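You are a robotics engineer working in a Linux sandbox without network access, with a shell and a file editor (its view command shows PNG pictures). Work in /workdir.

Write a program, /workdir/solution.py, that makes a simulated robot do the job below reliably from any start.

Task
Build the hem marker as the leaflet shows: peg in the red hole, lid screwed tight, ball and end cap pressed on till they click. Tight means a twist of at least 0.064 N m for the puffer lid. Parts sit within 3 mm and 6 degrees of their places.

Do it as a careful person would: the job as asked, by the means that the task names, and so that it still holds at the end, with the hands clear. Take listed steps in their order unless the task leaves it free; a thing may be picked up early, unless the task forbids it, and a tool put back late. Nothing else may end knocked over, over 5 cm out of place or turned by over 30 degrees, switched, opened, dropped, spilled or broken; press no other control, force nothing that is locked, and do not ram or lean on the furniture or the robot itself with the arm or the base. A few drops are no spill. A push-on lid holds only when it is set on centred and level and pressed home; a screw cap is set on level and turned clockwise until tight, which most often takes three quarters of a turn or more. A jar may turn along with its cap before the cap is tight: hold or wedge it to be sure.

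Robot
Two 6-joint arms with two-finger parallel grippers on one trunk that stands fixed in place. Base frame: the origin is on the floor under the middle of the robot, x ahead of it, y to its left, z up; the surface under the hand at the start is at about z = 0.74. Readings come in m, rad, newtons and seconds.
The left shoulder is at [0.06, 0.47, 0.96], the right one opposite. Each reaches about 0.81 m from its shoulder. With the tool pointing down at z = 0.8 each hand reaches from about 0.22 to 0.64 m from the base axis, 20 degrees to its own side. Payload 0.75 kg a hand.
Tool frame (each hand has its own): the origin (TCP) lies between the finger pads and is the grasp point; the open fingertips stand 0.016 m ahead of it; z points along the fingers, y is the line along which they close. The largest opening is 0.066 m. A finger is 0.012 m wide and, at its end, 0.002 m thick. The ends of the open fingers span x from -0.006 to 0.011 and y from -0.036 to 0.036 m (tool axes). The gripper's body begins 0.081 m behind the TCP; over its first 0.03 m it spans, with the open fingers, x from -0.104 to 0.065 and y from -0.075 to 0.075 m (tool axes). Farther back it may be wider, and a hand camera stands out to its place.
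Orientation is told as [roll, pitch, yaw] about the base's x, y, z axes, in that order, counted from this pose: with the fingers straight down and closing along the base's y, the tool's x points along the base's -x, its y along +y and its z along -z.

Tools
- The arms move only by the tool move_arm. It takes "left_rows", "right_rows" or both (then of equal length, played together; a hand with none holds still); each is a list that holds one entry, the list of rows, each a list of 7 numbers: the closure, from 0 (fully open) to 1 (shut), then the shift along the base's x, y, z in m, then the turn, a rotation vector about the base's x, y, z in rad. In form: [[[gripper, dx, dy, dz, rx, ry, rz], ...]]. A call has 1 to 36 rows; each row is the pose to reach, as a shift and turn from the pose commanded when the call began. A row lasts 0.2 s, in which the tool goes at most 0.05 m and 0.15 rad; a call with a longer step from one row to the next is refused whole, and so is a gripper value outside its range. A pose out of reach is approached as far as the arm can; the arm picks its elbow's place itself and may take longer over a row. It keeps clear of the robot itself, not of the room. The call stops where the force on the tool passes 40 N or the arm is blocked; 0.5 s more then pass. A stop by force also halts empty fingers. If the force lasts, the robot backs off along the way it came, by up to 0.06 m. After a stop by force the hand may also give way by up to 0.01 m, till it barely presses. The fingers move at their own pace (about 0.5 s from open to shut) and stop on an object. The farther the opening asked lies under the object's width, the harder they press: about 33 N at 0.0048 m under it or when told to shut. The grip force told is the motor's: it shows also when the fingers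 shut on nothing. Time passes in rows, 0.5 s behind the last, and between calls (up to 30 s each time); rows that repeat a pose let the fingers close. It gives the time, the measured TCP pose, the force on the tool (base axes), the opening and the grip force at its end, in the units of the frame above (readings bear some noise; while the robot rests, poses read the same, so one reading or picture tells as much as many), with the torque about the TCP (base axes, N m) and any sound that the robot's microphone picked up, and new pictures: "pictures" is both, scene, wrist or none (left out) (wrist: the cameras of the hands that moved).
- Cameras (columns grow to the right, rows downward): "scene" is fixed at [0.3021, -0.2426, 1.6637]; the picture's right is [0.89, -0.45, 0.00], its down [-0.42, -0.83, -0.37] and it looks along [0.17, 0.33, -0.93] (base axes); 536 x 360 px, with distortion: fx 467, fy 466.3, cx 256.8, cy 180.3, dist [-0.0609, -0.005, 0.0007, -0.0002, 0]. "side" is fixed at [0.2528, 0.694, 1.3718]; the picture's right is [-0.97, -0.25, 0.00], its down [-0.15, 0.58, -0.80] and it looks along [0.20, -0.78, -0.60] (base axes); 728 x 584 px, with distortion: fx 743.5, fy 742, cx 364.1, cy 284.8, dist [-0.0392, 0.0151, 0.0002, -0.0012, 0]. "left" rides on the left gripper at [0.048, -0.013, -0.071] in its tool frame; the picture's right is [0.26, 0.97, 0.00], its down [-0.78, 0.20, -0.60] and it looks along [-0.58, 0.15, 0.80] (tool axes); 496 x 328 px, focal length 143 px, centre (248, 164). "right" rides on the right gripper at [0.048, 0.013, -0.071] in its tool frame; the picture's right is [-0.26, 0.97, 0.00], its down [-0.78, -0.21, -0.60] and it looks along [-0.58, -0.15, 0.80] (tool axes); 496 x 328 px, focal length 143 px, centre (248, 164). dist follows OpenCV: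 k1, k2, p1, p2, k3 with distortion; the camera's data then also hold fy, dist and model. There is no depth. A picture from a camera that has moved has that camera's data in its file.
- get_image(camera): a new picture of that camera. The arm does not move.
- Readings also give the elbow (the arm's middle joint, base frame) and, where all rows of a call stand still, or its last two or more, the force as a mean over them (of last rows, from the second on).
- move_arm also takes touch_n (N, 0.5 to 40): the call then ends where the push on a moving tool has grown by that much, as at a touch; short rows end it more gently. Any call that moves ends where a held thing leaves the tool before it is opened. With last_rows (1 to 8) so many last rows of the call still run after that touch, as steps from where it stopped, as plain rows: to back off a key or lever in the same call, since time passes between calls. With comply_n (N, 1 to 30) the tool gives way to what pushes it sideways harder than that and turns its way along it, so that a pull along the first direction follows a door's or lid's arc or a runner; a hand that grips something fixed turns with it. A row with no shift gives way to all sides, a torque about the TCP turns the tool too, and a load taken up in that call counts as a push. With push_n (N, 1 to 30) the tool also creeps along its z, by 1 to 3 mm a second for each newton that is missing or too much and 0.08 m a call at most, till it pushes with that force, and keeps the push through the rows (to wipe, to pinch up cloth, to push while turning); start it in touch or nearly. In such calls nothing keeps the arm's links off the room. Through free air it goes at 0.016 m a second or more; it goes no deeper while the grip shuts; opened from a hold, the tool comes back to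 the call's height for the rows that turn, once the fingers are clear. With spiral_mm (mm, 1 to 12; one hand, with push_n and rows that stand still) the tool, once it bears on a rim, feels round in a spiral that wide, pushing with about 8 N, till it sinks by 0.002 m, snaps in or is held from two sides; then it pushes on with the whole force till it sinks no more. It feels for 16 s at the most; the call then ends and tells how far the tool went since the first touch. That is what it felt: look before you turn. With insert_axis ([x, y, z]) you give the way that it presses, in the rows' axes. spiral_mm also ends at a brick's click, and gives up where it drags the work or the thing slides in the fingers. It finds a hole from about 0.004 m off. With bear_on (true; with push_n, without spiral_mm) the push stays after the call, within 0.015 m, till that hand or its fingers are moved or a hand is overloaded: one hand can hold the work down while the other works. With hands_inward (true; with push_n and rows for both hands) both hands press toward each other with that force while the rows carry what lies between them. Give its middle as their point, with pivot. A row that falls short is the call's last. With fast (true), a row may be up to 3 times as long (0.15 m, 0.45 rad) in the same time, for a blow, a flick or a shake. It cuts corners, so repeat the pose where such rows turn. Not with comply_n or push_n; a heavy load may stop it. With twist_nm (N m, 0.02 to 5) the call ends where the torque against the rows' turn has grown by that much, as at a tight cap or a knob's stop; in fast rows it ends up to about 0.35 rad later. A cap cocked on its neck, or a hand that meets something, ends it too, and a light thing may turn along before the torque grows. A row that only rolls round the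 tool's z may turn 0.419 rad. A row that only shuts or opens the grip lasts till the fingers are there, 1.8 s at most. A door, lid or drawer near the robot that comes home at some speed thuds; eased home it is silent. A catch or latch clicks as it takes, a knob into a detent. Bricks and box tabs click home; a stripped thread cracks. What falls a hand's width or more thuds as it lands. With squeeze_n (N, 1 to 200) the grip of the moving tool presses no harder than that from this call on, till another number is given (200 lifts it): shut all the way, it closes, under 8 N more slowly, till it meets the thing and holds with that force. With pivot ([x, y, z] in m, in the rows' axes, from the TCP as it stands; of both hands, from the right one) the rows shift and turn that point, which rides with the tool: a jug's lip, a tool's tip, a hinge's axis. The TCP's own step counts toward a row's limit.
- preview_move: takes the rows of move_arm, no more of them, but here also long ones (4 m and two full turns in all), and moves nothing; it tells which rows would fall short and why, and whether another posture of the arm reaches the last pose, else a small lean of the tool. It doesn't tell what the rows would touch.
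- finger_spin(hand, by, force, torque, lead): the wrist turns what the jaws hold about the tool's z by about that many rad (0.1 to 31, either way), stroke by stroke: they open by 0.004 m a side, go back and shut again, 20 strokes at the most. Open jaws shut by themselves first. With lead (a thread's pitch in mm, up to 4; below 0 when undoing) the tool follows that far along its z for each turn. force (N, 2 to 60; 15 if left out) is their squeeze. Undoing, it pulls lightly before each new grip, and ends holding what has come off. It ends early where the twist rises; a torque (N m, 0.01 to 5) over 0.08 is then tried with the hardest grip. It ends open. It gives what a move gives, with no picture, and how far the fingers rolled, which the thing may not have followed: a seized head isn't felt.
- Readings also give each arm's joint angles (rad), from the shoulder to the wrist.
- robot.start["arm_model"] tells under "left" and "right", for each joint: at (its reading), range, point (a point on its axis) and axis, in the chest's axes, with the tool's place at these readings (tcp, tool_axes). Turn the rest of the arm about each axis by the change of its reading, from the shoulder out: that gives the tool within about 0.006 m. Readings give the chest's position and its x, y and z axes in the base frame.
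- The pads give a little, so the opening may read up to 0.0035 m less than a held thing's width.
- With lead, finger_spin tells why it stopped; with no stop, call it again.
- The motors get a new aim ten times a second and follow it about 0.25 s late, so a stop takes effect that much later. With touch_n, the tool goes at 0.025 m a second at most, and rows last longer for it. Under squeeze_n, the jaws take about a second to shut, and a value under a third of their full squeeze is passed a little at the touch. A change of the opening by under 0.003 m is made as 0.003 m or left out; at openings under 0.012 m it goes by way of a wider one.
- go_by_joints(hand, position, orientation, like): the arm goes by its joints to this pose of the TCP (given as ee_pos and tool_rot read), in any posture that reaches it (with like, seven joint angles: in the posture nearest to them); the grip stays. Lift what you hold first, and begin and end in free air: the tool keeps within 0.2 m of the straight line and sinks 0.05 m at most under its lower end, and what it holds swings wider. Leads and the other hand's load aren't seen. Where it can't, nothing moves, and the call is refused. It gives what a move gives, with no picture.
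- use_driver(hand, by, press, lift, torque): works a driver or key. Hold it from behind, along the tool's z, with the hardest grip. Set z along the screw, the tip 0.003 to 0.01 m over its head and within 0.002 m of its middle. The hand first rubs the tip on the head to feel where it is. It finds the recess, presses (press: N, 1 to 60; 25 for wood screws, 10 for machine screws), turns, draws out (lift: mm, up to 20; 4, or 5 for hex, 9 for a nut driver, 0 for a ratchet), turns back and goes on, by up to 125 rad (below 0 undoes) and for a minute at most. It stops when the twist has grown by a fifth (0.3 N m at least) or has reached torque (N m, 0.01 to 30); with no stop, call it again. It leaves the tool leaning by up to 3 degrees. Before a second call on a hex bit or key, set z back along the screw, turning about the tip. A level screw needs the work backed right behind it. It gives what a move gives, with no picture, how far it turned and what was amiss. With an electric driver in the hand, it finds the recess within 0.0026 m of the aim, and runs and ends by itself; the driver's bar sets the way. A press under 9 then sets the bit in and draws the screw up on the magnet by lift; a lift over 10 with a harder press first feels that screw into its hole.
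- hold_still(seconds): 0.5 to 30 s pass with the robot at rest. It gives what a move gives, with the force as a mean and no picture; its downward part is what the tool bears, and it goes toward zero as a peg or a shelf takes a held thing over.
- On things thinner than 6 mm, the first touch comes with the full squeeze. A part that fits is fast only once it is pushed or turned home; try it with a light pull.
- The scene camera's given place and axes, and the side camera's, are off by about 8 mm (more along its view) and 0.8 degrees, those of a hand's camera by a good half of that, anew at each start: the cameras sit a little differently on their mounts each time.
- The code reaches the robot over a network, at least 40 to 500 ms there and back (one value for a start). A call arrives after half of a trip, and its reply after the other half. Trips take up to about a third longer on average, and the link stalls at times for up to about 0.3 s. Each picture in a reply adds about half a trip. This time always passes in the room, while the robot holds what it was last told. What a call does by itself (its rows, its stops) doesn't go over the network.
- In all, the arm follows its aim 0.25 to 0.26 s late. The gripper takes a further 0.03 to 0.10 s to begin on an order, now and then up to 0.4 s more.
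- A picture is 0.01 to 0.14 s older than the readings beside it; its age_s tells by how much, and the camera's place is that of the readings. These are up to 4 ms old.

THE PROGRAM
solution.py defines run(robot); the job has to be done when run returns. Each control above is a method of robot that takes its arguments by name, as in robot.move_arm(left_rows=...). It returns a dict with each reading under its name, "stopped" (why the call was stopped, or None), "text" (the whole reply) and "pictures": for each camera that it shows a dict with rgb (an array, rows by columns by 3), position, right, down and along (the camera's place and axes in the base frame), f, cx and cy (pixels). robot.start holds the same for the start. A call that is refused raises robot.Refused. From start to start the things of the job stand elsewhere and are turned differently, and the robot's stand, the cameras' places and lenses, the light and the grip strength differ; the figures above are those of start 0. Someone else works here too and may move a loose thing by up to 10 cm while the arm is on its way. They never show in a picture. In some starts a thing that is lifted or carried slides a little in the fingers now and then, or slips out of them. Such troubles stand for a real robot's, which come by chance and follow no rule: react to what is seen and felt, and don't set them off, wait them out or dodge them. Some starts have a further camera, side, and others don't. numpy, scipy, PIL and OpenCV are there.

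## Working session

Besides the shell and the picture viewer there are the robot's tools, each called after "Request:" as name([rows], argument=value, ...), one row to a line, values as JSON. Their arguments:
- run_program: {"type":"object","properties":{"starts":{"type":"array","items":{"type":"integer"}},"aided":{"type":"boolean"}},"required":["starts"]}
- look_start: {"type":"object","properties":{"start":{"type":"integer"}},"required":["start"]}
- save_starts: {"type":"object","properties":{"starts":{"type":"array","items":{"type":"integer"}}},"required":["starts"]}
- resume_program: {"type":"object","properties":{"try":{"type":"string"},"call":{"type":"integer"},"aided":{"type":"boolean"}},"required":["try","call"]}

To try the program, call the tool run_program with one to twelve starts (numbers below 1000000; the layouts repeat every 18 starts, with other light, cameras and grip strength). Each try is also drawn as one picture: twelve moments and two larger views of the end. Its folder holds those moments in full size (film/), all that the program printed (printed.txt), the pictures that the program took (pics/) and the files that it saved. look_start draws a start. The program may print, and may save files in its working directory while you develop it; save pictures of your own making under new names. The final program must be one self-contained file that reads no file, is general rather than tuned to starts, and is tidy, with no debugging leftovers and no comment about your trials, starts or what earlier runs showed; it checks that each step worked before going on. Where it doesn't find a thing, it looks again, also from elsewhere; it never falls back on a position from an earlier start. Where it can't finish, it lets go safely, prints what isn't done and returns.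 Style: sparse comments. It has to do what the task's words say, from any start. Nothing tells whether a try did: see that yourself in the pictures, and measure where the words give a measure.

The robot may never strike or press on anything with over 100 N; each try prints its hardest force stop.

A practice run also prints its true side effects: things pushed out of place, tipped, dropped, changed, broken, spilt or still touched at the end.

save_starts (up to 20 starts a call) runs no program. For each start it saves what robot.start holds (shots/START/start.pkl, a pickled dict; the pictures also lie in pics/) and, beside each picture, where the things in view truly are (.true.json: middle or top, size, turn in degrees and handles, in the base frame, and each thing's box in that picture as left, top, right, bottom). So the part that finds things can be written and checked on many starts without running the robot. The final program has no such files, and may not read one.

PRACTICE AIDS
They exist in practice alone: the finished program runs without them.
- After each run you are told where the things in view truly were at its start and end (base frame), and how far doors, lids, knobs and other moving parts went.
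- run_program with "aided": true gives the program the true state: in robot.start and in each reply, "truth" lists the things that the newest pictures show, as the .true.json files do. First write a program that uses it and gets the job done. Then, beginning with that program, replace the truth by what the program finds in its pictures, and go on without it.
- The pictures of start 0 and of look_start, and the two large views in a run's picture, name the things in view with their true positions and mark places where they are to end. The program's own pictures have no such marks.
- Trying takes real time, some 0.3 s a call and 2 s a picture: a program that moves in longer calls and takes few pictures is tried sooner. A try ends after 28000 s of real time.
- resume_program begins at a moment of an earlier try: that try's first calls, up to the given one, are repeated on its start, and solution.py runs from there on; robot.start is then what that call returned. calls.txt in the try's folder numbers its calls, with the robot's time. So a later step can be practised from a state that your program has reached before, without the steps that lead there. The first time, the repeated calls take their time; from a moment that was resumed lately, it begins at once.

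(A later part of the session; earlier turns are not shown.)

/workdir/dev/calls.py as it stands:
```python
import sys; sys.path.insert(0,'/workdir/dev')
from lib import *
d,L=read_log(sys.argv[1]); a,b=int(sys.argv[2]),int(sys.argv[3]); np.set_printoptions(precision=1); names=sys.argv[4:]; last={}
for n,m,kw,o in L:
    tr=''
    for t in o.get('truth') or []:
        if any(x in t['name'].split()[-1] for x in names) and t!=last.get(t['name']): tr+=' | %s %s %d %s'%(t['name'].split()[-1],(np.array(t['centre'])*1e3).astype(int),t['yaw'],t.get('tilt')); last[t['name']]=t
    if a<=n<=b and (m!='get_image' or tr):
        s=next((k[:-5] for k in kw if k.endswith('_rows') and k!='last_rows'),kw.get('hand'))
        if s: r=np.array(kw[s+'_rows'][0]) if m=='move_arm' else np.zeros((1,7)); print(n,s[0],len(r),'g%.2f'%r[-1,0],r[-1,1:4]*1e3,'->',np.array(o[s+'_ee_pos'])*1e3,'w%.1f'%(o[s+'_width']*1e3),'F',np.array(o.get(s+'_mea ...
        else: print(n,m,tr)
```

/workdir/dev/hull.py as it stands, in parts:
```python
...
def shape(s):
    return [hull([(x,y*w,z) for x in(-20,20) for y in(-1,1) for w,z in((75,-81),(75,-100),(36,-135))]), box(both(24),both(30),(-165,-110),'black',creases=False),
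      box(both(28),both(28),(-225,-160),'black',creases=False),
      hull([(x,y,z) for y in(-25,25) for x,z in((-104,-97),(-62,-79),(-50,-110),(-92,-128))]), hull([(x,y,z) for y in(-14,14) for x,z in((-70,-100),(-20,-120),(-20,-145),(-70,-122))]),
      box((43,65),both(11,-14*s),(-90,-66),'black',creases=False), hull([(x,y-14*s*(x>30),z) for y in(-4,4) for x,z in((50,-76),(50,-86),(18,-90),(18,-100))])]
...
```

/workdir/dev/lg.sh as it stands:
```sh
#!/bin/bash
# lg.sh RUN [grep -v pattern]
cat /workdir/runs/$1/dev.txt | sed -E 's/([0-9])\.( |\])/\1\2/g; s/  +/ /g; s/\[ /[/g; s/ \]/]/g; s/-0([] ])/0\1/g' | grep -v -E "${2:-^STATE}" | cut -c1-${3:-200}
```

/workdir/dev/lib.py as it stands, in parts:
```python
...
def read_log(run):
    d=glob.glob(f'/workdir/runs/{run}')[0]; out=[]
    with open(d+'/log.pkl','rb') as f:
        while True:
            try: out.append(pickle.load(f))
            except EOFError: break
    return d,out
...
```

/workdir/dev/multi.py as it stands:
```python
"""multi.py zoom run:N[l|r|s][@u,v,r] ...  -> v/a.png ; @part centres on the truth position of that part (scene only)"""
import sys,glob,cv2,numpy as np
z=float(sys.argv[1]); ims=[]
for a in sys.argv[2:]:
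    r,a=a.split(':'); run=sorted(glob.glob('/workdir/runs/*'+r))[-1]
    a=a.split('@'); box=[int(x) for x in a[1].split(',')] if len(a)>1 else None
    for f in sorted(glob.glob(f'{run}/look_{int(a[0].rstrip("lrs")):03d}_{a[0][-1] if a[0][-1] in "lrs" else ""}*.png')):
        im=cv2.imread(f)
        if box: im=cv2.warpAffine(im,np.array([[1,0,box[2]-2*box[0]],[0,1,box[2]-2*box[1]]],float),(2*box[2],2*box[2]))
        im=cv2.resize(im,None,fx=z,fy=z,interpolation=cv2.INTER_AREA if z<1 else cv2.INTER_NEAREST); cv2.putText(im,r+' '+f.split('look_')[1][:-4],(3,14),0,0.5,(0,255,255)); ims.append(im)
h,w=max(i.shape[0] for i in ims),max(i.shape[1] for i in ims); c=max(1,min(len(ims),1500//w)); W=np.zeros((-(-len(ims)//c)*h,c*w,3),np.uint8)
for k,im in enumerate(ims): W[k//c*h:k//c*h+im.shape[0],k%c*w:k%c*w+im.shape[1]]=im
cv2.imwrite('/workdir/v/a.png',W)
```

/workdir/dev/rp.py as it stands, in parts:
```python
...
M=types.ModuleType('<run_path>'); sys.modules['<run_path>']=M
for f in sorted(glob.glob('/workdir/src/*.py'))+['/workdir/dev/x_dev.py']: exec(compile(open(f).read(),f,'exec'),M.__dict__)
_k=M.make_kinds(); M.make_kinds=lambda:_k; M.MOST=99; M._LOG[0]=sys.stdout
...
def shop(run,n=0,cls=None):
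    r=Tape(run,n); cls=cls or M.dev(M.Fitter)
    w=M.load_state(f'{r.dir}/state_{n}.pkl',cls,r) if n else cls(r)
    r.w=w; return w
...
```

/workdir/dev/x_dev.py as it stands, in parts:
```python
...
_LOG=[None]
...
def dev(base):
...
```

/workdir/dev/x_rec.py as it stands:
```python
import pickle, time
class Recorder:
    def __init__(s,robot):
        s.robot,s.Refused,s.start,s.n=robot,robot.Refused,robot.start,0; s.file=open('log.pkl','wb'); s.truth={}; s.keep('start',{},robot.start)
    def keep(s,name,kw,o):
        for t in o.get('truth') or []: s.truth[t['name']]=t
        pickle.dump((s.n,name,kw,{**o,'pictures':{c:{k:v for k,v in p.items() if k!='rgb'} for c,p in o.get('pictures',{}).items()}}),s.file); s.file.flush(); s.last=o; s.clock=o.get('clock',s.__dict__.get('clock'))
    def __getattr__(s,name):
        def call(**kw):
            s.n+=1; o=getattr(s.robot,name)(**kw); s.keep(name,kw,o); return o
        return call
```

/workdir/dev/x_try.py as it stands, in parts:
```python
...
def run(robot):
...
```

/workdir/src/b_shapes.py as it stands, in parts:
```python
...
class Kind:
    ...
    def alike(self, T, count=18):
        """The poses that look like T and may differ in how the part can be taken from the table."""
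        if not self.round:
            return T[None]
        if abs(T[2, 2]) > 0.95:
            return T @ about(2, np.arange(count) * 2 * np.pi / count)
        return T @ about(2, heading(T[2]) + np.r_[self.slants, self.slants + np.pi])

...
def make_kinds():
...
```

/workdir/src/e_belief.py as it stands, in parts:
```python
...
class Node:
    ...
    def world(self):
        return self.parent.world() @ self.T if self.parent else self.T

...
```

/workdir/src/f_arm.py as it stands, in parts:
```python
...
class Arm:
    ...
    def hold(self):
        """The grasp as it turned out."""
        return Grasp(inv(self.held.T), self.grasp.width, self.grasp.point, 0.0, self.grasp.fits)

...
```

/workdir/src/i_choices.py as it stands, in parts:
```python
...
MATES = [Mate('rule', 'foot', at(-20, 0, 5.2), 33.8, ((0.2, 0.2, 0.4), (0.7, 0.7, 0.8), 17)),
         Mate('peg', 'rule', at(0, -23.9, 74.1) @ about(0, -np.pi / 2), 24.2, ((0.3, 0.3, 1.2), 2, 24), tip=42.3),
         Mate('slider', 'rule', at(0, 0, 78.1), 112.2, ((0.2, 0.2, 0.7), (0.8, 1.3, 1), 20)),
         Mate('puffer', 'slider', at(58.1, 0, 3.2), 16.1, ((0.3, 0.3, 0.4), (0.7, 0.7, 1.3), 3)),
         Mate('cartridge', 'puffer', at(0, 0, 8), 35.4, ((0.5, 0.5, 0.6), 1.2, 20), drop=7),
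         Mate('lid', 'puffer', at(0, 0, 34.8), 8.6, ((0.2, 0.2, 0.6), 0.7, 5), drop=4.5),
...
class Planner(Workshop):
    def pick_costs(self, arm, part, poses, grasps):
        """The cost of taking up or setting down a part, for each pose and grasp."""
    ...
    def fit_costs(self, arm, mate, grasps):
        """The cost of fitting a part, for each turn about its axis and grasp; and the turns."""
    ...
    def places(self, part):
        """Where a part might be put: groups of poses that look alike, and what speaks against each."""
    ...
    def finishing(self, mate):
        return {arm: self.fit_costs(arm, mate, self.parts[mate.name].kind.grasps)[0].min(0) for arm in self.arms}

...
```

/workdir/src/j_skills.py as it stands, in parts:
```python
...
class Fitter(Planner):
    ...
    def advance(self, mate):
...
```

View /workdir/v/a.png

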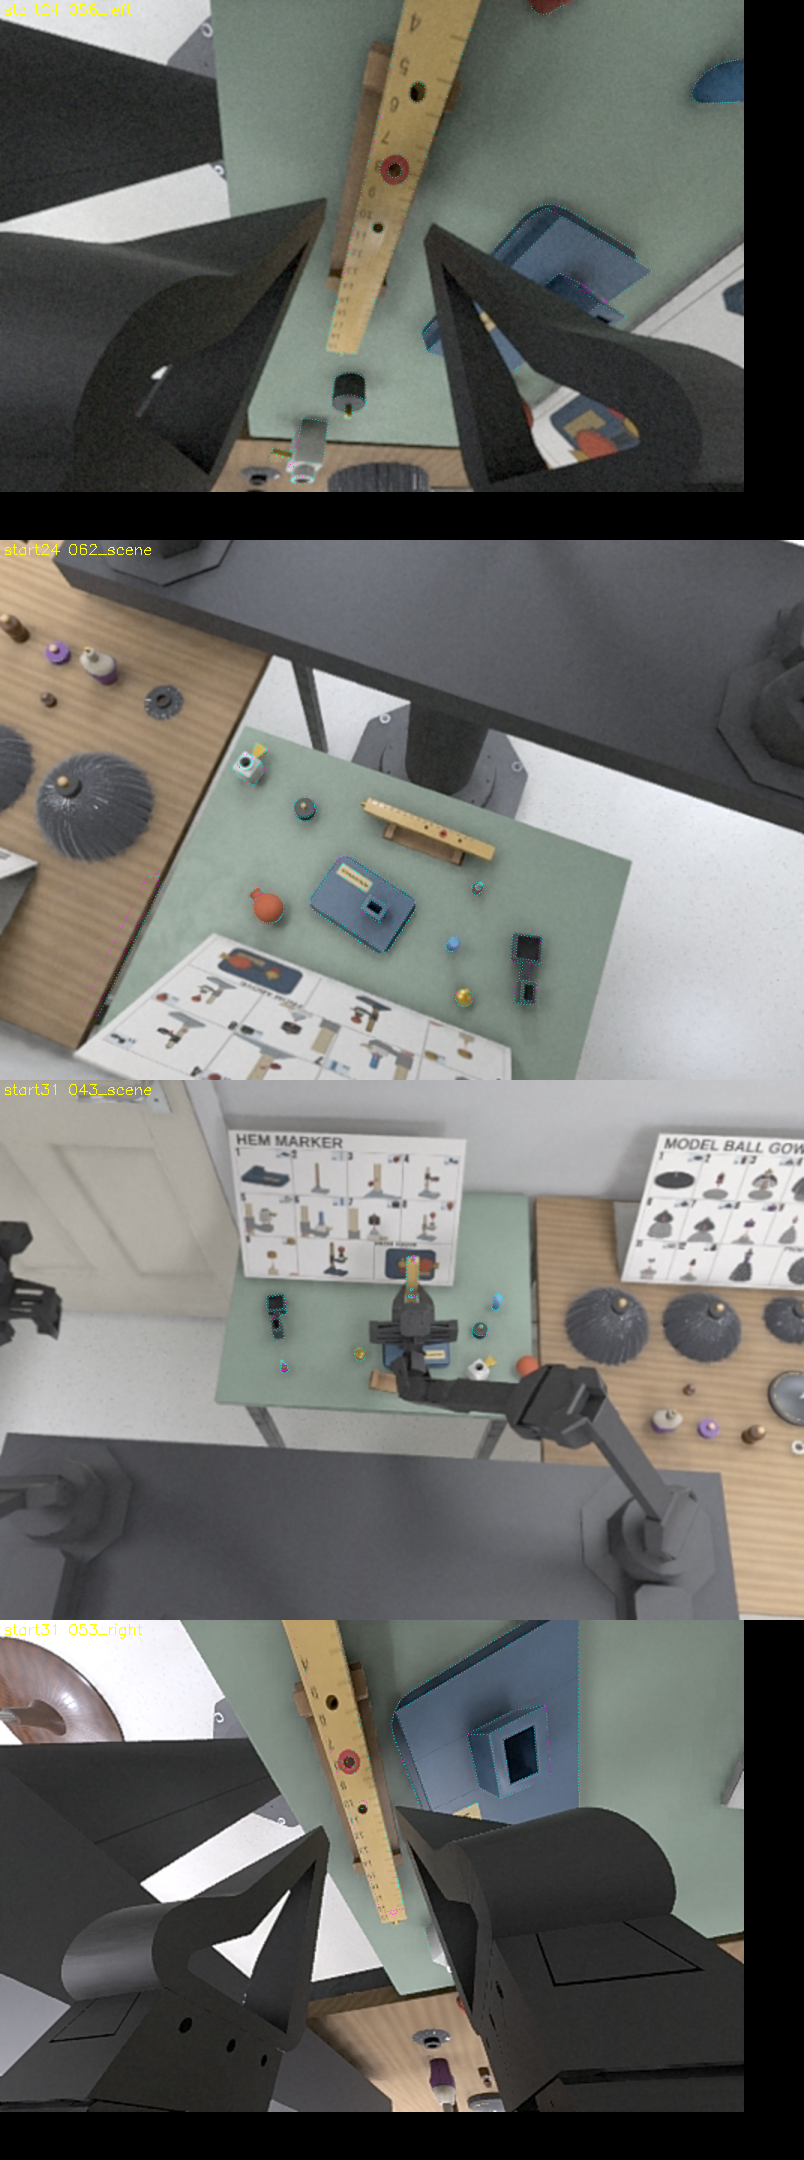

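```bash
cd /workdir; bash dev/lg.sh 023_start21 '^STATE|^ File|^ *\^|^ *~| look ' 150 | sed -n '3,100p' | sed -E 's/\/[0-9]+//g'
```

```text
27 PICK rule right z [0 0.3 -1] at [362.9 132.1 759.8] t 52 cpu 13
35 held [0.6 0 0.7 0.2 -0.1 0.2] width 19.1
35 FIT rule right tool z [0.9 -0.1 -0.3]
38 rule seen side [0.2 -1.7] past -19.8 out 53.6 slant [-0.2 0 -0.9]
41 rule seen side [-0.2 -0.9] past -19.6 out 53.4 slant [-0.2 -0.5 -1.1]
44 rule seen side [1 -1.2] past -1.4 out 35.2 slant [-0.3 0.6 -0.2]
45 rule feed(33.3 r1.6 f1.0) F[-1 -4 2] side [-0.1 -0.9] past 5.4 out 28.4 slant [0.1 0.5 -0.1]
47 rule seen side [-0.2 -0.3] past 5.4 out 28.4 slant [-0.1 0.1 -0.2]
48 rule feed(3.4 r0.6 f1.0) F[-4 -7 4] side [-0.6 0.3] past 29.4 out 4.4 slant [0.1 -0.1 0]
50 rule seen side [-0.1 -0.4] past 29.5 out 4.3 slant [-0.1 0.3 -0.1]
51 rule feed(0.0 r0.6 f1.0) F[-5 -7 4] side [-0.2 0] past 33.8 out 0.0 slant [0.1 0 -0.1]
53 rule seen side [0.1 -0.2] past 33.9 out -0.1 slant [0 0.2 -0.3]
58 rule FREE q0.84 rul [523 7 845] y-94 t0 | foo [522 -13 760] y-94 t0 side [0 0] past 33.8 out -0.0 slant [0 -0.1 -0.1]
62 PICK peg right z [0.7 0.1 -0.7] at [421.2 12.4 740] t 130 cpu 19
70 held [-1.7 0 1.9 0.6 -0.7 -1.1] width 14.6
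70 PUT peg [350.6 -87.5 740] up [0 0 1]
79 PICK peg right z [0 0.7 -0.7] at [351.1 -86.1 740] t 176 cpu 24
87 held [0.2 0.2 -0.2 0.4 -2.3 -0.6] width 14.6
87 PUT peg [414 -179.8 747.7] up [1 0 0]
96 PICK peg right z [-0.3 0.1 -0.9] at [413.8 -179.2 747.5] t 219 cpu 26
104 held [-0.2 0 1.2 -0.1 2.6 -0.4] width 14.6
104 PUT peg [332.1 -90.1 747.7] up [1 0 0]
114 PICK peg right z [0.2 -0.2 -1] at [332 -90.4 747.9] t 259 cpu 30
123 held [-0.3 0 0.6 0.2 2.7 -0.6] width 14.7
123 PUT peg [397.8 -174.8 747.7] up [1 0 0]
132 PICK peg right z [-0.2 0.2 -1] at [397.9 -173.5 748.1] t 301 cpu 33
140 held [-0.3 0 1.3 0 0.6 -0.2] width 14.6
140 FIT peg right tool z [0.4 0.9 -0.2]
143 peg seen side [0.7 2.1] past -20.2 out 44.4 slant [0.1 0.8 0.5]
146 peg seen side [1.4 4.2] past -21.2 out 45.4 slant [0.1 1 0.9]
149 peg seen side [-0.1 0.3] past -6.2 out 30.4 slant [0 0.1 0.2]
150 peg feed(23.7 r1.6 f1.0) F[-2 -2 2] side [1.2 -0.1] past 1.7 out 22.5 slant [0 0.5 -0.5]
151 peg feed(22.5 r2.6 f1.5) F[3 3 -4] side [1.3 -0.3] past 3.9 out 20.3 slant [0 -0.3 -0.2]
153 peg seen side [0.5 -0.5] past 3.9 out 20.3 slant [0 -0.2 -0.5]
154 peg feed(0.0 r0.6 f1.0) F[-4 -4 2] side [0.2 -0.2] past 24.3 out -0.1 slant [0 0.3 -0.1]
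156 peg seen side [0.5 -0.4] past 23.5 out 0.7 slant [0 -0.4 0.1]
161 peg FREE q0.56 peg [519 7 820] y94 t86 | rul [523 7 845] y-94 t0 side [0 -0.2] past 23.9 out 0.3 slant [0 -0.3 0.1]
165 PICK slider left z [-0.2 -0.8 -0.5] at [492.6 225.5 739.9] t 379 cpu 38
173 held [0.6 0 0.5 -0.1 -0.7 0] width 26.6
173 FIT slider left tool z [0.9 -0.1 -0.5]
176 slider seen side [-1.8 0.8] past -19.2 out 131.4 slant [-0.3 -0.2 0.6]
180 slider seen side [-1.9 1.9] past -19.4 out 131.6 slant [-0.6 -0.1 0.6]
183 slider seen side [0.1 -0.2] past -4.9 out 117.1 slant [-0.1 -0.2 0]
184 slider feed(111.7 r1.6 f1.0) F[6 -8 0] side [-1.1 0.1] past 4.7 out 107.5 slant [0.3 0.2 0.2]
186 slider seen side [-0.3 0.1] past 4.7 out 107.5 slant [0.5 0.1 0.1]
187 slider feed(82.5 r0.6 f1.0) F[0 0 2] side [-1.2 -1.1] past 34.0 out 78.2 slant [0.2 0.3 0.1]
189 slider seen side [-0.4 -0.4] past 34.0 out 78.2 slant [0.5 0.8 -0.2]
190 slider feed(53.2 r0.6 f1.0) F[-3 2 7] side [1.3 -0.1] past 53.9 out 58.3 slant [-0.4 -0.3 -0.1]
192 slider seen side [0.5 -0.4] past 54.1 out 58.1 slant [-0.5 0.1 -0.3]
193 slider feed(33.1 r0.6 f1.0) F[-5 8 16] side [2.7 3.4] past 56.5 out 55.7 slant [-0.5 -1.9 -0.3]
195 slider seen side [0.7 0.2] past 55.9 out 56.3 slant [-1.2 -0.9 -0.3]
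196 slider feed(31.3 r0.6 f1.0) F[-6 7 15] side [2.4 2.6] past 57.3 out 54.9 slant [-0.5 -1.9 -0.2]
198 slider seen side [0.7 0.5] past 57.3 out 54.9 slant [-1.3 -0.8 -0.5]
199 slider feed(29.9 r1.1 f2.0) F[-7 5 18] side [1.6 3.2] past 59.1 out 53.1 slant [-0.7 -2.3 0.1]
201 slider seen side [0.9 0.5] past 58.9 out 53.3 slant [-1.5 -1 -0.2]
202 slider feed(28.3 r1.1 f2.0) F[-6 5 16] side [1.2 1.2] past 60.9 out 51.3 slant [-0.9 -2.2 0.4]
204 slider seen side [0.8 0.6] past 60.7 out 51.5 slant [-1.3 0.3 -0.1]
205 slider feed(26.5 r1.1 f2.0) F[-7 5 17] side [1.1 1.9] past 62.2 out 50.0 slant [-0.9 -2.3 0.3]
207 slider seen side [0.8 0.6] past 61.8 out 50.4 slant [-1.3 -0.4 -0.1]
208 slider feed(25.4 r1.6 f3.0) F[-7 7 19] side [1.7 1.6] past 63.7 out 48.5 slant [-0.9 -2 0.4]
210 slider seen side [0.9 0.5] past 63.6 out 48.6 slant [-1.4 -0.2 0.4]
211 slider feed(23.6 r1.6 f3.0) F[-9 6 17] side [1.8 2.2] past 65.4 out 46.8 slant [-1.2 -2.4 0.4]
213 slider seen side [1 0.6] past 65.2 out 47.0 slant [-1.4 -0.4 0.3]
214 slider feed(22.0 r1.6 f3.0) F[-9 8 18] side [1.3 1.3] past 66.6 out 45.6 slant [-1.3 -2.1 0.4]
216 slider seen side [0.9 0.7] past 66.3 out 45.9 slant [-1.5 -0.4 0.3]
221 slider FREE q0.88 sli [519 -26 894] y-93 t2 | rul [522 4 845] y-92 t1 side [0.3 -0.3] past 63.7 out 48.5 slant [-1.2 0.5 0.3]
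221 TROUBLE the slider is not home sli [519 -26 894] y-93 t2
231 TROUBLE the grip on the slider missed sli [521 -29 843] y-93 t2
240 TROUBLE the grip on the slider missed sli [521 -29 843] y-93 t2
249 TROUBLE the grip on the slider missed sli [521 -29 843] y-93 t2
Traceback (most recent call last):
<run_path>.Trouble: the grip on the slider missed

During handling of the above exception, another exception occurred:

Traceback (most recent call last):
RuntimeError: too many troubles: the grip on the slider missed

END calls 249 cpu 57 ['slider', 'puffer', 'cartridge', 'lid', 'ball', 'cap']
```

```bash
cd /workdir; python3 dev/multi.py 0.75 start21:216 start21:221; python3 dev/calls.py 023_start21 186 226 slider | cut -c1-170 | tail -12;  python3 - <<'E'
import sys; sys.path.insert(0,'dev')
from lib import *
d,L=read_log('023_start21')
for n,m,kw,o in L:
    if n in(187,190,193,199,211,214,218): print(n,o['right_ee_pos'],o['right_wrist_force'])
E
```

```text
205 l 22 g1.00 [-1.1 -0.8 -2.3] -> [516.2 -13.2 912.2] w26.9 F [-7.  5. 17.]   | slider [526 -30 895] -93 1
206 get_image  | slider [526 -30 894] -93 1
208 l 22 g1.00 [-0.6  0.1 -6.1] -> [516.  -14.5 910.1] w27.0 F [-7.  7. 19.]   | slider [526 -31 893] -93 1
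211 l 22 g1.00 [6.1 0.2 2.9] -> [515.9 -15.7 908.1] w27.1 F [-9.  6. 17.]   | slider [527 -32 891] -93 2
214 l 22 g1.00 [-5.4 -6.2 -2.4] -> [515.5 -16.4 906.5] w27.1 F [-9.  8. 18.]   | slider [527 -32 890] -93 1
217 l 2 g1.00 [ 4.3  0.4 43.3] -> [514.7 -15.6 906.7] w27.1 F [-5.  4.  2.]   | slider [526 -32 890] -92 2
218 l 4 g0.45 [0. 0. 0.] -> [516.  -15.7 907.4] w36.3 F [-0. -0.  0.]   | slider [520 -28 892] -93 2
219 l 9 g0.45 [-43.4   0.1  16.9] -> [475.  -14.8 917.9] w36.1 F [ 4. -7. -3.]   | slider [519 -26 894] -93 2
222 l 35 g0.45 [-185.5  504.8   98.6] -> [ 289.2  485.7 1039.2] w36.1 F [ 4. -1.  1.]   | slider [519 -26 896] -92 2
223 r 36 g0.32 [-12.2 -32.3  -9.6] -> [ 497.3 -117.2  886.1] w45.0 F [ 3.  1. -4.]   | slider [521 -29 844] -93 1
224 r 33 g0.32 [27.1 62.1 26.4] -> [524.6 -53.5 922.1] w45.0 F [-5. -4.  3.]  
226 r 6 g0.32 [ 3.  24.2 -7.6] -> [529.1 -30.2 914.8] w45.0 F [-5. -3.  2.]  
187 [0.5119, -0.082, 0.9072] [-2.2, -0.3, 0.2]
190 [0.5128, -0.0835, 0.9012] [1.1, -0.7, -3.1]
193 [0.5147, -0.0853, 0.8992] [1.6, -0.2, -5.1]
199 [0.5162, -0.0877, 0.8951] [1.8, 0.6, -7.0]
211 [0.5166, -0.0901, 0.8893] [2.8, -0.5, -8.5]
214 [0.5165, -0.0905, 0.888] [3.1, -1.1, -8.8]
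218 [0.5136, -0.0872, 0.8912] [-0.2, -1.4, -3.9]
```

View /workdir/v/a.png

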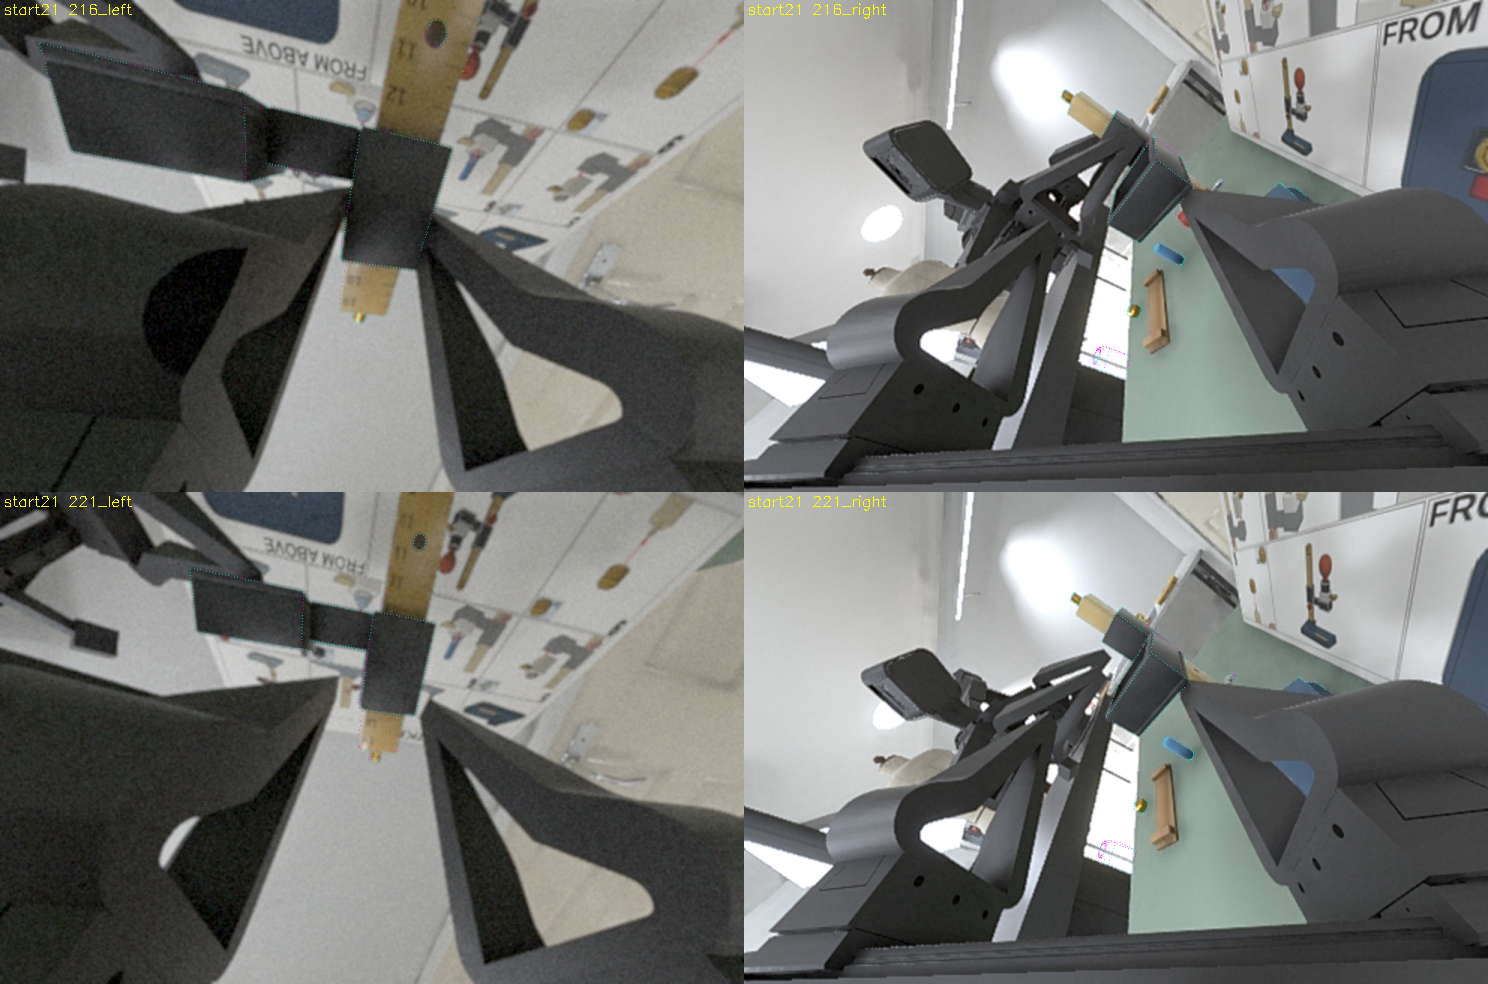

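```bash
cd /workdir; for r in 28 20 29 30; do echo "== $r"; bash dev/lg.sh 023_start$r '^STATE|^ File|^ *\^|^ *~| look | seen |feed|held|^ [a-z]|^$|Traceback|During|anchor' 130 | sed -E 's/\/[0-9]+//g; s/ t [0-9]+ cpu.*//; s/ side .*//'; done
```

```text
== 28
27 DRAG right 518,-94,-87 -> 494,-178,-79
39 DRAG right 487,-171,-77 -> 487,-226,-107
52 DRAG right 481,-216,-106 -> 503,-260,-118
65 PICK rule right z [0 0.7 -0.7] at [329.7 -4.2 759.7]
73 FIT rule right tool z [0.7 -0.4 -0.7]
92 rule FREE q0.96 rul [515 -232 845] y-119 t0 | foo [506 -249 760] y-119 t0
94 PICK peg left z [0.7 0 -0.7] at [477.5 50.4 740]
102 PUT peg [348.6 91.6 747.7] up [1 0 0]
110 PICK peg right z [0.2 0.4 -0.9] at [346.4 94.1 748]
118 FIT peg right tool z [0.4 -0.2 -0.9]
137 peg FREE q0.57 peg [512 -229 820] y-136 t85 | rul [515 -232 845] y-119 t0
139 PICK slider left z [0 0 -1] at [448.5 128.3 739.9]
147 PUT slider [368.2 45.9 740] up [0 0 1]
156 PICK slider right z [-0.2 0.5 -0.8] at [367.8 45.9 740]
158 TROUBLE the slider is not where it was sli [447 116 761] y23 t0
160 TROUBLE no way to take the slider sli [447 116 761] y23 t0
161 TROUBLE no way to take the slider sli [447 116 761] y23 t0
162 TROUBLE no way to take the slider sli [447 116 761] y23 t0
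<run_path>.Trouble: no way to take the slider
RuntimeError: too many troubles: no way to take the slider
END calls 162 cpu 50 ['slider', 'puffer', 'cartridge', 'lid', 'ball', 'cap']
== 20
27 DRAG left 489,82,-107 -> 432,39,-164
44 DRAG left 543,120,-72 -> 485,76,-98
48 TROUBLE the foot is not where it was rul [327 2 760] y-175 t90
Refused: row 3 steps farther than a row can; nothing moved
END calls 51 cpu 17 ['rule', 'peg', 'slider', 'puffer', 'cartridge', 'lid', 'ball', 'cap']
== 29
27 DRAG left 470,89,71 -> 487,129,112
39 DRAG left 481,123,110 -> 446,79,179
Refused: row 1 steps farther than a row can; nothing moved
END calls 54 cpu 18 ['rule', 'peg', 'slider', 'puffer', 'cartridge', 'lid', 'ball', 'cap']
== 30
27 DRAG left 544,116,10 -> 537,105,22
40 DRAG left 539,109,22 -> 542,91,90
Refused: row 1 steps farther than a row can; nothing moved
END calls 57 cpu 14 ['rule', 'peg', 'slider', 'puffer', 'cartridge', 'lid', 'ball', 'cap']
```

```bash
cd /workdir; for r in 19 25 26; do echo "== $r"; bash dev/lg.sh 023_start$r '^STATE|^ File|^ *\^|^ *~| look | seen |feed|held|^ [a-z]|^$|Traceback|During|anchor|stroke|push|REPLY' 130 | sed -E 's/\/[0-9]+//g; s/ t [0-9]+ cpu.*//; s/ side .*//'; done
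```

```text
== 19
27 DRAG left 481,46,-59 -> 409,20,-122
40 PICK rule left z [0 0.3 -1] at [320.9 198.5 759.9]
49 FIT rule left tool z [0.8 -0.5 -0.3]
74 rule FREE q0.95 rul [430 41 845] y-122 t0 | foo [420 25 760] y-122 t0
79 PICK peg left z [0.6 0.4 -0.7] at [390.1 275.6 740]
87 PUT peg [336.9 199.7 747.7] up [1 0 0]
95 PICK peg left z [0.3 0.1 -1] at [337.5 200.2 747.9]
104 PUT peg [404.1 174.4 747.7] up [1 0 0]
113 PICK peg left z [-0.2 -0.3 -0.9] at [404.5 174.3 747.5]
121 PUT peg [376.8 198.9 747.7] up [1 0 0]
130 PICK peg left z [0.1 0.3 -1] at [376.3 197.8 747.7]
138 PUT peg [376.8 198.9 747.7] up [1 0 0]
146 PICK peg left z [0.1 0.2 -1] at [377.7 197.8 748.2]
154 FIT peg left tool z [-0.1 -0.7 -0.7]
183 peg FREE q0.41 peg [427 44 820] y-121 t85 | rul [430 42 845] y-122 t0
188 PICK slider left z [0.3 0.5 -0.8] at [440.3 213.2 740]
196 FIT slider left tool z [0.5 -0.3 -0.8]
224 slider FREE q0.77 sli [414 15 844] y-122 t1 | rul [430 41 845] y-122 t0
227 PICK puffer right z [0.4 -0.2 -0.9] at [431.5 -134.3 740.1]
235 FIT puffer right tool z [0.2 0.4 -0.9]
255 puffer FREE q0.72 puf [393 -17 846] y-122 t2 | sli [413 14 843] y-122 t2
259 PICK cartridge right z [0.1 0.6 -0.8] at [506.7 -81.8 740]
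267 FIT cartridge right tool z [-0.1 0.6 -0.8]
287 cartridge FREE q0.90 car [399 -9 854] y99 t2 | puf [393 -17 846] y-122 t2
291 PICK lid right z [0.1 0.4 -0.9] at [517.7 -213.2 740.1]
299 FIT lid right tool z [0.1 0.4 -0.9]
316 lid FREE q0.87 lid [398 -10 879] y178 t2 | puf [393 -18 846] y-122 t2
SCREW right [-0.1 0.4 -0.9]
383 TROUBLE the lid does not get tight lid [398 -9 874] y176 t2
SCREW right [0 0.2 -1]
462 TROUBLE the lid does not get tight lid [398 -10 874] y176 t2
SCREW right [0 0.2 -1]
540 TROUBLE the lid does not get tight lid [398 -10 874] y176 t2
SCREW right [0 0.2 -1]
618 TROUBLE the lid does not get tight lid [396 -9 874] y177 t2
 Screwing(self, mate).carry_out()
<run_path>.Trouble: the lid does not get tight
RuntimeError: too many troubles: the lid does not get tight
END calls 618 cpu 76 ['lid', 'ball', 'cap']
== 25
27 PICK rule left z [0 -0.1 -1] at [313.7 60.4 759.8]
35 FIT rule left tool z [0 -1 0.1]
59 rule FREE q0.95 rul [499 69 845] y178 t0 | foo [479 70 760] y178 t0
64 PICK peg left z [0.2 -0.7 -0.7] at [506.6 283.2 740]
72 PUT peg [463.4 241.4 740] up [0 0 1]
80 PICK peg left z [-0.2 -0.7 -0.7] at [465.9 240.5 740]
88 PUT peg [379.9 105.1 747.7] up [1 0 0]
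98 PICK peg left z [-0.1 0 -1] at [380.3 103.3 747.6]
102 TROUBLE the peg is not where it was peg [362 93 748] y110 t90
104 PICK peg left z [-0.1 0 -1] at [380.6 103.5 747.7]
106 TROUBLE the peg is not where it was peg [324 190 748] y-145 t90
108 PICK peg left z [-0.1 0.1 -1] at [334.9 176.5 747.7]
116 PUT peg [463.3 229.7 747.7] up [1 0 0]
124 PICK peg left z [0 0.1 -1] at [458.4 230.2 747.8]
132 FIT peg left tool z [1 -0.1 -0.3]
153 peg FREE q0.40 peg [499 74 820] y163 t85 | rul [499 69 845] y178 t0
158 PICK slider left z [0.5 0.5 -0.7] at [377.2 232.4 740]
167 FIT slider left tool z [0 -0.8 -0.7]
199 slider FREE q0.83 sli [467 70 844] y178 t2 | rul [498 69 845] y178 t1
203 PICK puffer right z [0 0.4 -0.9] at [480 -219 740.1]
211 PUT puffer [332 94 740] up [0 0 1]
219 PICK puffer left z [-0.1 -0.2 -1] at [332.8 96.2 740]
227 FIT puffer left tool z [0.2 0 -1]
248 puffer FREE q0.84 puf [429 73 846] y179 t2 | sli [467 71 843] y178 t2
254 PICK cartridge left z [0.4 -0.2 -0.9] at [396.6 -0.7 740.1]
263 FIT cartridge left tool z [0.1 -0.4 -0.9]
285 cartridge FREE q0.69 car [439 74 854] y-102 t2 | puf [429 73 846] y178 t2
288 PICK lid right z [0.7 -0.2 -0.7] at [619.3 -203.8 740]
296 FIT lid right tool z [0.6 0.3 -0.7]
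313 lid FREE q0.80 lid [438 72 879] y-180 t2 | puf [429 72 846] y178 t2
SCREW left [0.4 0.1 -0.9]
405 TROUBLE the lid does not get tight lid [439 71 874] y179 t2
SCREW left [0.2 0 -1]
521 TROUBLE the lid does not get tight lid [438 71 874] y-180 t2
SCREW left [0.2 0 -1]
637 TROUBLE the lid does not get tight lid [439 72 874] y-180 t2
SCREW left [0.2 0 -1]
705 PICK ball right z [0.1 0.3 -1] at [415.9 -48.6 751.7]
713 FIT ball right tool z [0.8 0.4 -0.5]
750 ball FREE q0.72 bal [438 72 904] y118 t2 | lid [439 72 874] y179 t2
754 PICK cap right z [0.7 0.1 -0.7] at [529.3 -48.1 739.9]
762 FIT cap right tool z [0.4 0.6 -0.7]
785 cap FREE q0.74 cap [496 67 944] y-155 t1 | rul [498 68 845] y177 t1
END calls 787 cpu 102 []
== 26
27 DRAG left 528,33,165 -> 525,63,-170
39 PICK rule left z [0 0.3 -1] at [395.3 219.7 759.8]
47 FIT rule left tool z [0.1 -0.9 -0.3]
67 rule FREE q0.96 rul [551 59 845] y-172 t0 | foo [531 56 760] y-172 t0
71 PICK peg left z [0.7 0.2 -0.7] at [451.3 130.9 740]
79 PUT peg [449.8 332.5 740] up [0 0 1]
87 PICK peg left z [0.7 0.3 -0.7] at [451.7 332.8 740]
95 PUT peg [425.1 327.4 747.7] up [1 0 0]
105 PICK peg left z [-0.1 0 -1] at [425.3 326.8 747.9]
113 FIT peg left tool z [1 0 -0.3]
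135 peg FREE q0.63 peg [551 63 820] y1 t85 | rul [551 59 845] y-172 t0
140 PICK slider left z [-0.1 -0.9 -0.5] at [474.7 198 739.9]
148 FIT slider left tool z [0.8 0.1 -0.5]
177 slider FREE q0.58 sli [520 54 844] y-172 t1 | rul [551 59 845] y-172 t0
180 PICK puffer right z [0 0 -1] at [444.9 -168.2 740]
188 PUT puffer [436.7 -158.5 740] up [0 0 1]
198 PICK puffer right z [0.9 -0.1 -0.5] at [436.2 -158.3 740]
206 FIT puffer right tool z [0.9 0.1 -0.5]
225 puffer FREE q0.86 puf [482 50 846] y-172 t2 | sli [519 55 843] y-172 t2
228 PICK cartridge right z [0.9 0.2 -0.5] at [434.1 -69.6 740]
236 FIT cartridge right tool z [0.8 0.3 -0.5]
255 cartridge FREE q0.96 car [491 50 854] y-180 t2 | puf [482 49 846] y-172 t2
258 PICK lid left z [0.3 -0.3 -0.9] at [566.6 158.1 740.1]
266 FIT lid left tool z [0.4 -0.2 -0.9]
282 lid FREE q0.89 lid [491 51 879] y-98 t2 | puf [481 50 846] y-172 t2
SCREW left [0.4 0.1 -0.9]
373 TROUBLE the lid does not get tight lid [491 51 874] y-101 t2
SCREW left [0.4 0.1 -0.9]
486 PICK ball right z [0.4 0.1 -0.9] at [582.6 -116.4 751.8]
495 FIT ball right tool z [0.1 0.9 -0.4]
521 ball FREE q0.82 bal [490 51 904] y-169 t2 | lid [491 51 874] y-99 t2
526 PICK cap left z [0.7 0.2 -0.7] at [561.3 265.9 739.9]
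534 FIT cap left tool z [0.7 -0.1 -0.7]
560 cap FREE q0.89 cap [548 59 944] y84 t1 | rul [550 58 845] y-172 t1
END calls 562 cpu 74 []
```

```bash
cd /workdir/dev; cat > r_peg.py <<'E'
from rp import *
import io
M._LOG[0]=io.StringIO()
def show(run):
  ns=sorted(int(l.split()[1]) for l in open(f'/workdir/runs/{run}/dev.txt') if l.startswith('STATE') and 'peg' in l)
  for n in ns:
    w=shop(run,n,Fitter); mate=MATES[1]; part=w.parts['peg']
    cp=w.choose_pick
    def choose(m):
        r=cp(m); c,arm,T,g=r; f=w.fit_costs(arm,m,[g])[0].min(); print(run[-2:],n,'plan %.2f pick %.2f fit %.2f'%(c,w.pick_costs(arm,part,T[None],[g])[0,0],f),'lean %d'%np.degrees(np.arccos(g.T[2,2])),end=' '); return r
    w.choose_pick=choose
    pl=w.choose_place
    def place(arm,m):
        r=pl(arm,m); print('actual fit %.2f place %.2f'%(w.fit_costs(arm,m,[arm.hold()])[0].min(),r[0])); raise End
    w.choose_place=place
    class F(M.Fitting):
        def carry_out(s): print('FIT %.2f'%w.fit_costs(s.arm,s.mate,[s.arm.hold()])[0].min()); raise End
    M.Fitting=F
    try: w.advance(mate)
    except (End,Trouble) as e: pass
for r in sys.argv[1:]: show(r)
E
python3 r_peg.py 023_start19 023_start21 023_start25
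```

```text
Traceback (most recent call last):
  File "/workdir/dev/r_peg.py", line 21, in <module>
    for r in sys.argv[1:]: show(r)
                           ~~~~^^^
  File "/workdir/dev/r_peg.py", line 7, in show
    w=shop(run,n,Fitter); mate=MATES[1]; part=w.parts['peg']
  File "/workdir/dev/rp.py", line 42, in shop
    w=M.load_state(f'{r.dir}/state_{n}.pkl',cls,r) if n else cls(r)
      ~~~~~~~~~~~~^^^^^^^^^^^^^^^^^^^^^^^^^^^^^^^^
  File "/workdir/dev/x_dev.py", line 20, in load_state
    class U(pickle.Unpickler):
            ^^^^^^
NameError: name 'pickle' is not defined. Did you forget to import 'pickle'?
```

```bash
cd /workdir/dev; sed -i "s#+\['/workdir/dev/x_dev.py'\]#+['/workdir/dev/x_rec.py','/workdir/dev/x_dev.py']#" rp.py; python3 r_peg.py 023_start19 023_start21 023_start25
```

```text
19 74 plan 8.40 pick 1.05 fit inf lean 132 actual fit inf place 7.10
19 93 plan 2.54 pick 0.95 fit 1.58 lean 72 actual fit inf place 7.29
19 111 plan 2.60 pick 1.02 fit 1.58 lean 72 actual fit inf place 7.08
19 128 plan 2.57 pick 0.98 fit 1.58 lean 72 actual fit inf place 7.20
19 144 plan 2.48 pick 0.89 fit 1.58 lean 72 FIT 1.38
21 58 plan 8.45 pick 1.15 fit inf lean 132 actual fit inf place 11.88
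21 77 plan 8.34 pick 1.05 fit inf lean 132 actual fit inf place 7.33
21 93 plan 2.63 pick 1.01 fit 1.62 lean 72 actual fit inf place 7.18
21 111 plan 2.57 pick 0.94 fit 1.62 lean 72 actual fit inf place 7.01
21 130 plan 2.53 pick 0.91 fit 1.62 lean 72 FIT 1.42
25 59 plan 8.17 pick 1.05 fit inf lean 132 actual fit inf place 11.66
25 78 plan 8.16 pick 1.05 fit inf lean 132 actual fit inf place 7.30
25 95 plan 2.44 pick 0.73 fit 1.71 lean 84 25 102 plan 2.42 pick 0.71 fit 1.71 lean 84 25 106 plan 2.42 pick 0.71 fit 1.71 lean 84 actual fit inf place 6.27
25 122 plan 2.39 pick 0.69 fit 1.71 lean 84 FIT 1.14
```

```bash
cd /workdir; python3 -c "
import cv2; im=cv2.imread('runs/023_start26/film.png'); print(im.shape); h=im.shape[0]; cv2.imwrite('v/a.png',im[int(h*0.55):])"; tail -25 runs/023_start26/printed.txt | cut -c1-250; cd dev; cat > r1.py <<'E'
from rp import *
w=shop('023_start28',160,Fitter); p=w.parts['slider']; print(p.known,p.world().round(2)); m=MATES[2]
print({a.side:w.pick_costs(a,p,p.kind.alike(p.world()),p.kind.grasps).min() for a in w.arms},{a.side:f.min() for a,f in w.finishing(m).items()})
pl=w.places(p); print(len(pl[0][0]),len(p.kind.grasps))
for a in w.arms: print(w.pick_costs(a,p,pl[0][0],p.kind.grasps).min((1,2)))
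print({k:len(v.grasps) for k,v in make_kinds().items()})
E
python3 r1.py
```

```text
(1000, 1280, 3)
the lid does not get tight
the hem marker is built
True [[ 0.9  0.4 -0.3  0.4]
 [ 0.3 -0.9 -0.1  0.1]
 [-0.3 -0.  -0.9  0.8]
 [ 0.   0.   0.   1. ]]
{'left': np.float64(2.031124863203517e-05), 'right': np.float64(1.347309861445762)} {'left': np.float64(inf), 'right': np.float64(0.39248620091841)}
40 295
[0.  0.2 1.1 0.  0.  0.  0.  0.2 0.  0.  0.  0.  1.5 0.  0.  0.  0.  0.  0.  0.  0.  0.  inf 0.  0.  0.  2.4 0.  2.5 0.  0.  0.  0.  0.  0.3 0.  0.  2.5 0.2 2.1]
[0.6 0.3 0.5 inf inf inf inf 0.9 0.2 0.2 inf 2.7 0.  3.1 1.6 1.6 1.7 inf 2.3 2.9 inf 0.5 0.  1.9 1.7 inf 0.  0.  0.2 0.9 3.1 1.2 0.5 0.1 2.  1.4 4.2 0.3 0.4 0.6]
{'leaflet': 0, 'foot': 86, 'rest': 0, 'rule': 378, 'peg': 64, 'slider': 295, 'puffer': 143, 'cartridge': 128, 'lid': 64, 'ball': 192, 'cap': 64}
```

View /workdir/v/a.png

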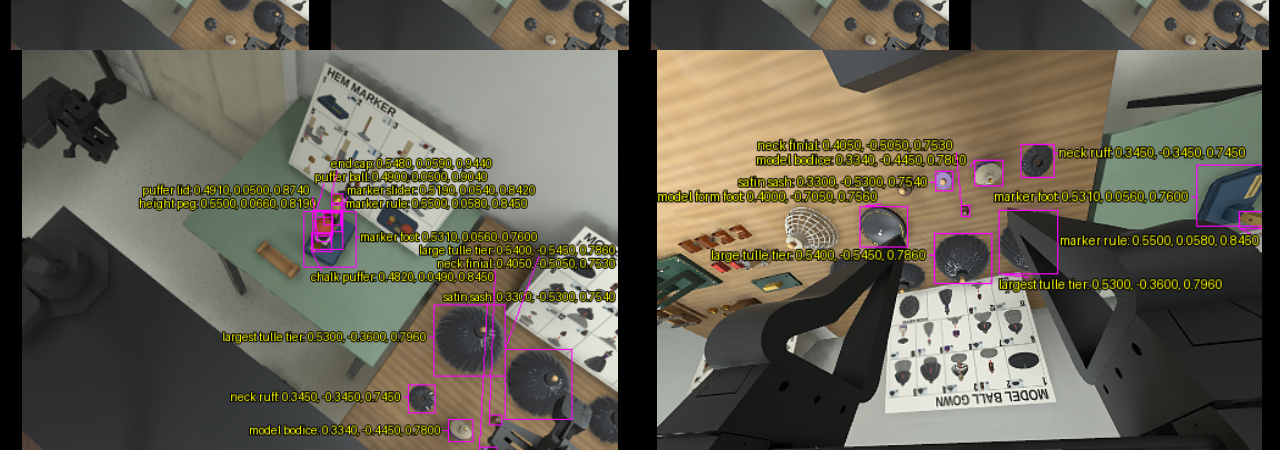

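```bash
cd /workdir; python3 - <<'E'
import re
for r in (19,25,26):
    out=[];stop=''
    for l in open(f'runs/023_start{r}/dev.txt'):
        if l.startswith('SCREW'): out.append('\n S')
        if 'REPLY' in l: stop='*'
        m=re.search(r'stroke (-?\d+)/(\d+) out (\S+) tq (-?\d+) w(\S+) lid \[.*?\] y(-?\d+)',l)
        if m: out.append('%s%s/%s o%s q%s y%s |'%(stop,m[1],m[2],m[3],m[4],m[6]))
        if 'REPLY' not in l: stop=''
    print(r,' '.join(out[:34]))
E
```

```text
19 
 S 104/105 o4.5 q80 y73 | 104/105 o4.1 q90 y-31 | 104/105 o3.5 q110 y-135 | 104/105 o3.0 q60 y121 | 104/105 o2.4 q60 y18 | 104/105 o1.9 q70 y-85 | 104/105 o1.3 q220 y176 | 104/105 o0.6 q160 y173 | 104/105 o0.6 q140 y173 | 104/105 o0.6 q100 y173 | 
 S 89/90 o0.4 q260 y172 | 89/90 o0.4 q190 y172 | *6/90 o0.5 q50 y172 | 89/90 o0.4 q250 y172 | 89/90 o0.4 q260 y172 | 89/90 o0.5 q250 y172 | 89/90 o0.4 q250 y172 | 89/90 o0.5 q270 y172 | 89/90 o0.5 q240 y172 | *4/90 o0.4 q-30 y174 | 89/90 o0.4 q230 y172 | 89/90 o0.4 q290 y171 | 
 S 89/90 o0.4 q280 y172 | *9/90 o0.5 q-20 y172 | 89/90 o0.5 q230 y171 | 89/90 o0.4 q290 y171 | 89/90 o0.4 q240 y171 | 89/90 o0.5 q250 y171 | 89/90 o0.5 q260 y171 | 89/90 o0.6 q270 y171 | 89/90 o0.6 q190 y171 |
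25 
 S 74/74 o4.8 q70 y106 | 74/74 o4.3 q70 y31 | 74/74 o3.9 q70 y-44 | 74/74 o3.4 q40 y-119 | 74/74 o3.0 q110 y166 | 74/74 o2.5 q50 y91 | 74/74 o2.1 q70 y17 | 74/74 o1.7 q60 y-58 | 74/74 o1.3 q50 y-133 | 74/74 o0.9 q260 y175 | *68/74 o0.7 q10 y175 | 73/74 o0.7 q250 y174 | 73/74 o0.6 q290 y174 | 73/74 o0.6 q280 y174 | 
 S 59/59 o0.5 q250 y174 | 59/59 o0.5 q280 y174 | *5/59 o0.5 q-50 y177 | 59/59 o0.6 q320 y174 | 59/59 o0.5 q250 y174 | *14/59 o0.6 q-40 y177 | 59/59 o0.5 q220 y174 | 58/59 o0.5 q330 y173 | 59/59 o0.4 q250 y174 | *24/59 o0.4 q-10 y176 | 59/59 o0.4 q250 y174 | 59/59 o0.4 q210 y174 | 58/59 o0.4 q300 y174 | 58/59 o0.5 q310 y174 | 59/59 o0.4 q240 y174 | 58/59 o0.5 q300 y174 | 58/59 o0.5 q230 y174 | 59/59 o0.5 q250 y174 |
26 
 S 74/74 o4.4 q90 y-173 | 74/74 o3.9 q50 y112 | 75/74 o3.5 q50 y37 | 74/74 o3.0 q70 y-38 | 75/74 o2.6 q50 y-113 | 74/74 o2.2 q70 y173 | 74/74 o1.8 q80 y99 | 74/74 o1.4 q90 y24 | 74/74 o0.9 q70 y-51 | 74/74 o0.5 q170 y-103 | 74/74 o0.3 q180 y-103 | *7/74 o0.2 q-50 y-104 | 74/74 o0.3 q130 y-104 | 74/74 o0.2 q170 y-104 | 
 S *6/59 o0.2 q-10 y-104 | 59/59 o0.3 q190 y-105 | 59/59 o0.3 q180 y-104 | 59/59 o0.3 q170 y-105 | 59/59 o0.3 q160 y-105 | 59/59 o0.2 q220 y-105 | *4/59 o0.3 q-30 y-103 | 59/59 o0.3 q170 y-105 | 59/59 o0.3 q220 y-105 | 59/59 o0.2 q210 y-105 | 59/59 o0.2 q160 y-105 | *6/59 o0.2 q-40 y-104 | 59/59 o0.3 q190 y-105 | 59/59 o0.3 q200 y-105 | 59/59 o0.3 q150 y-105 | *6/59 o0.3 q-50 y-103 | *12/59 o0.3 q-70 y-105 |
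```

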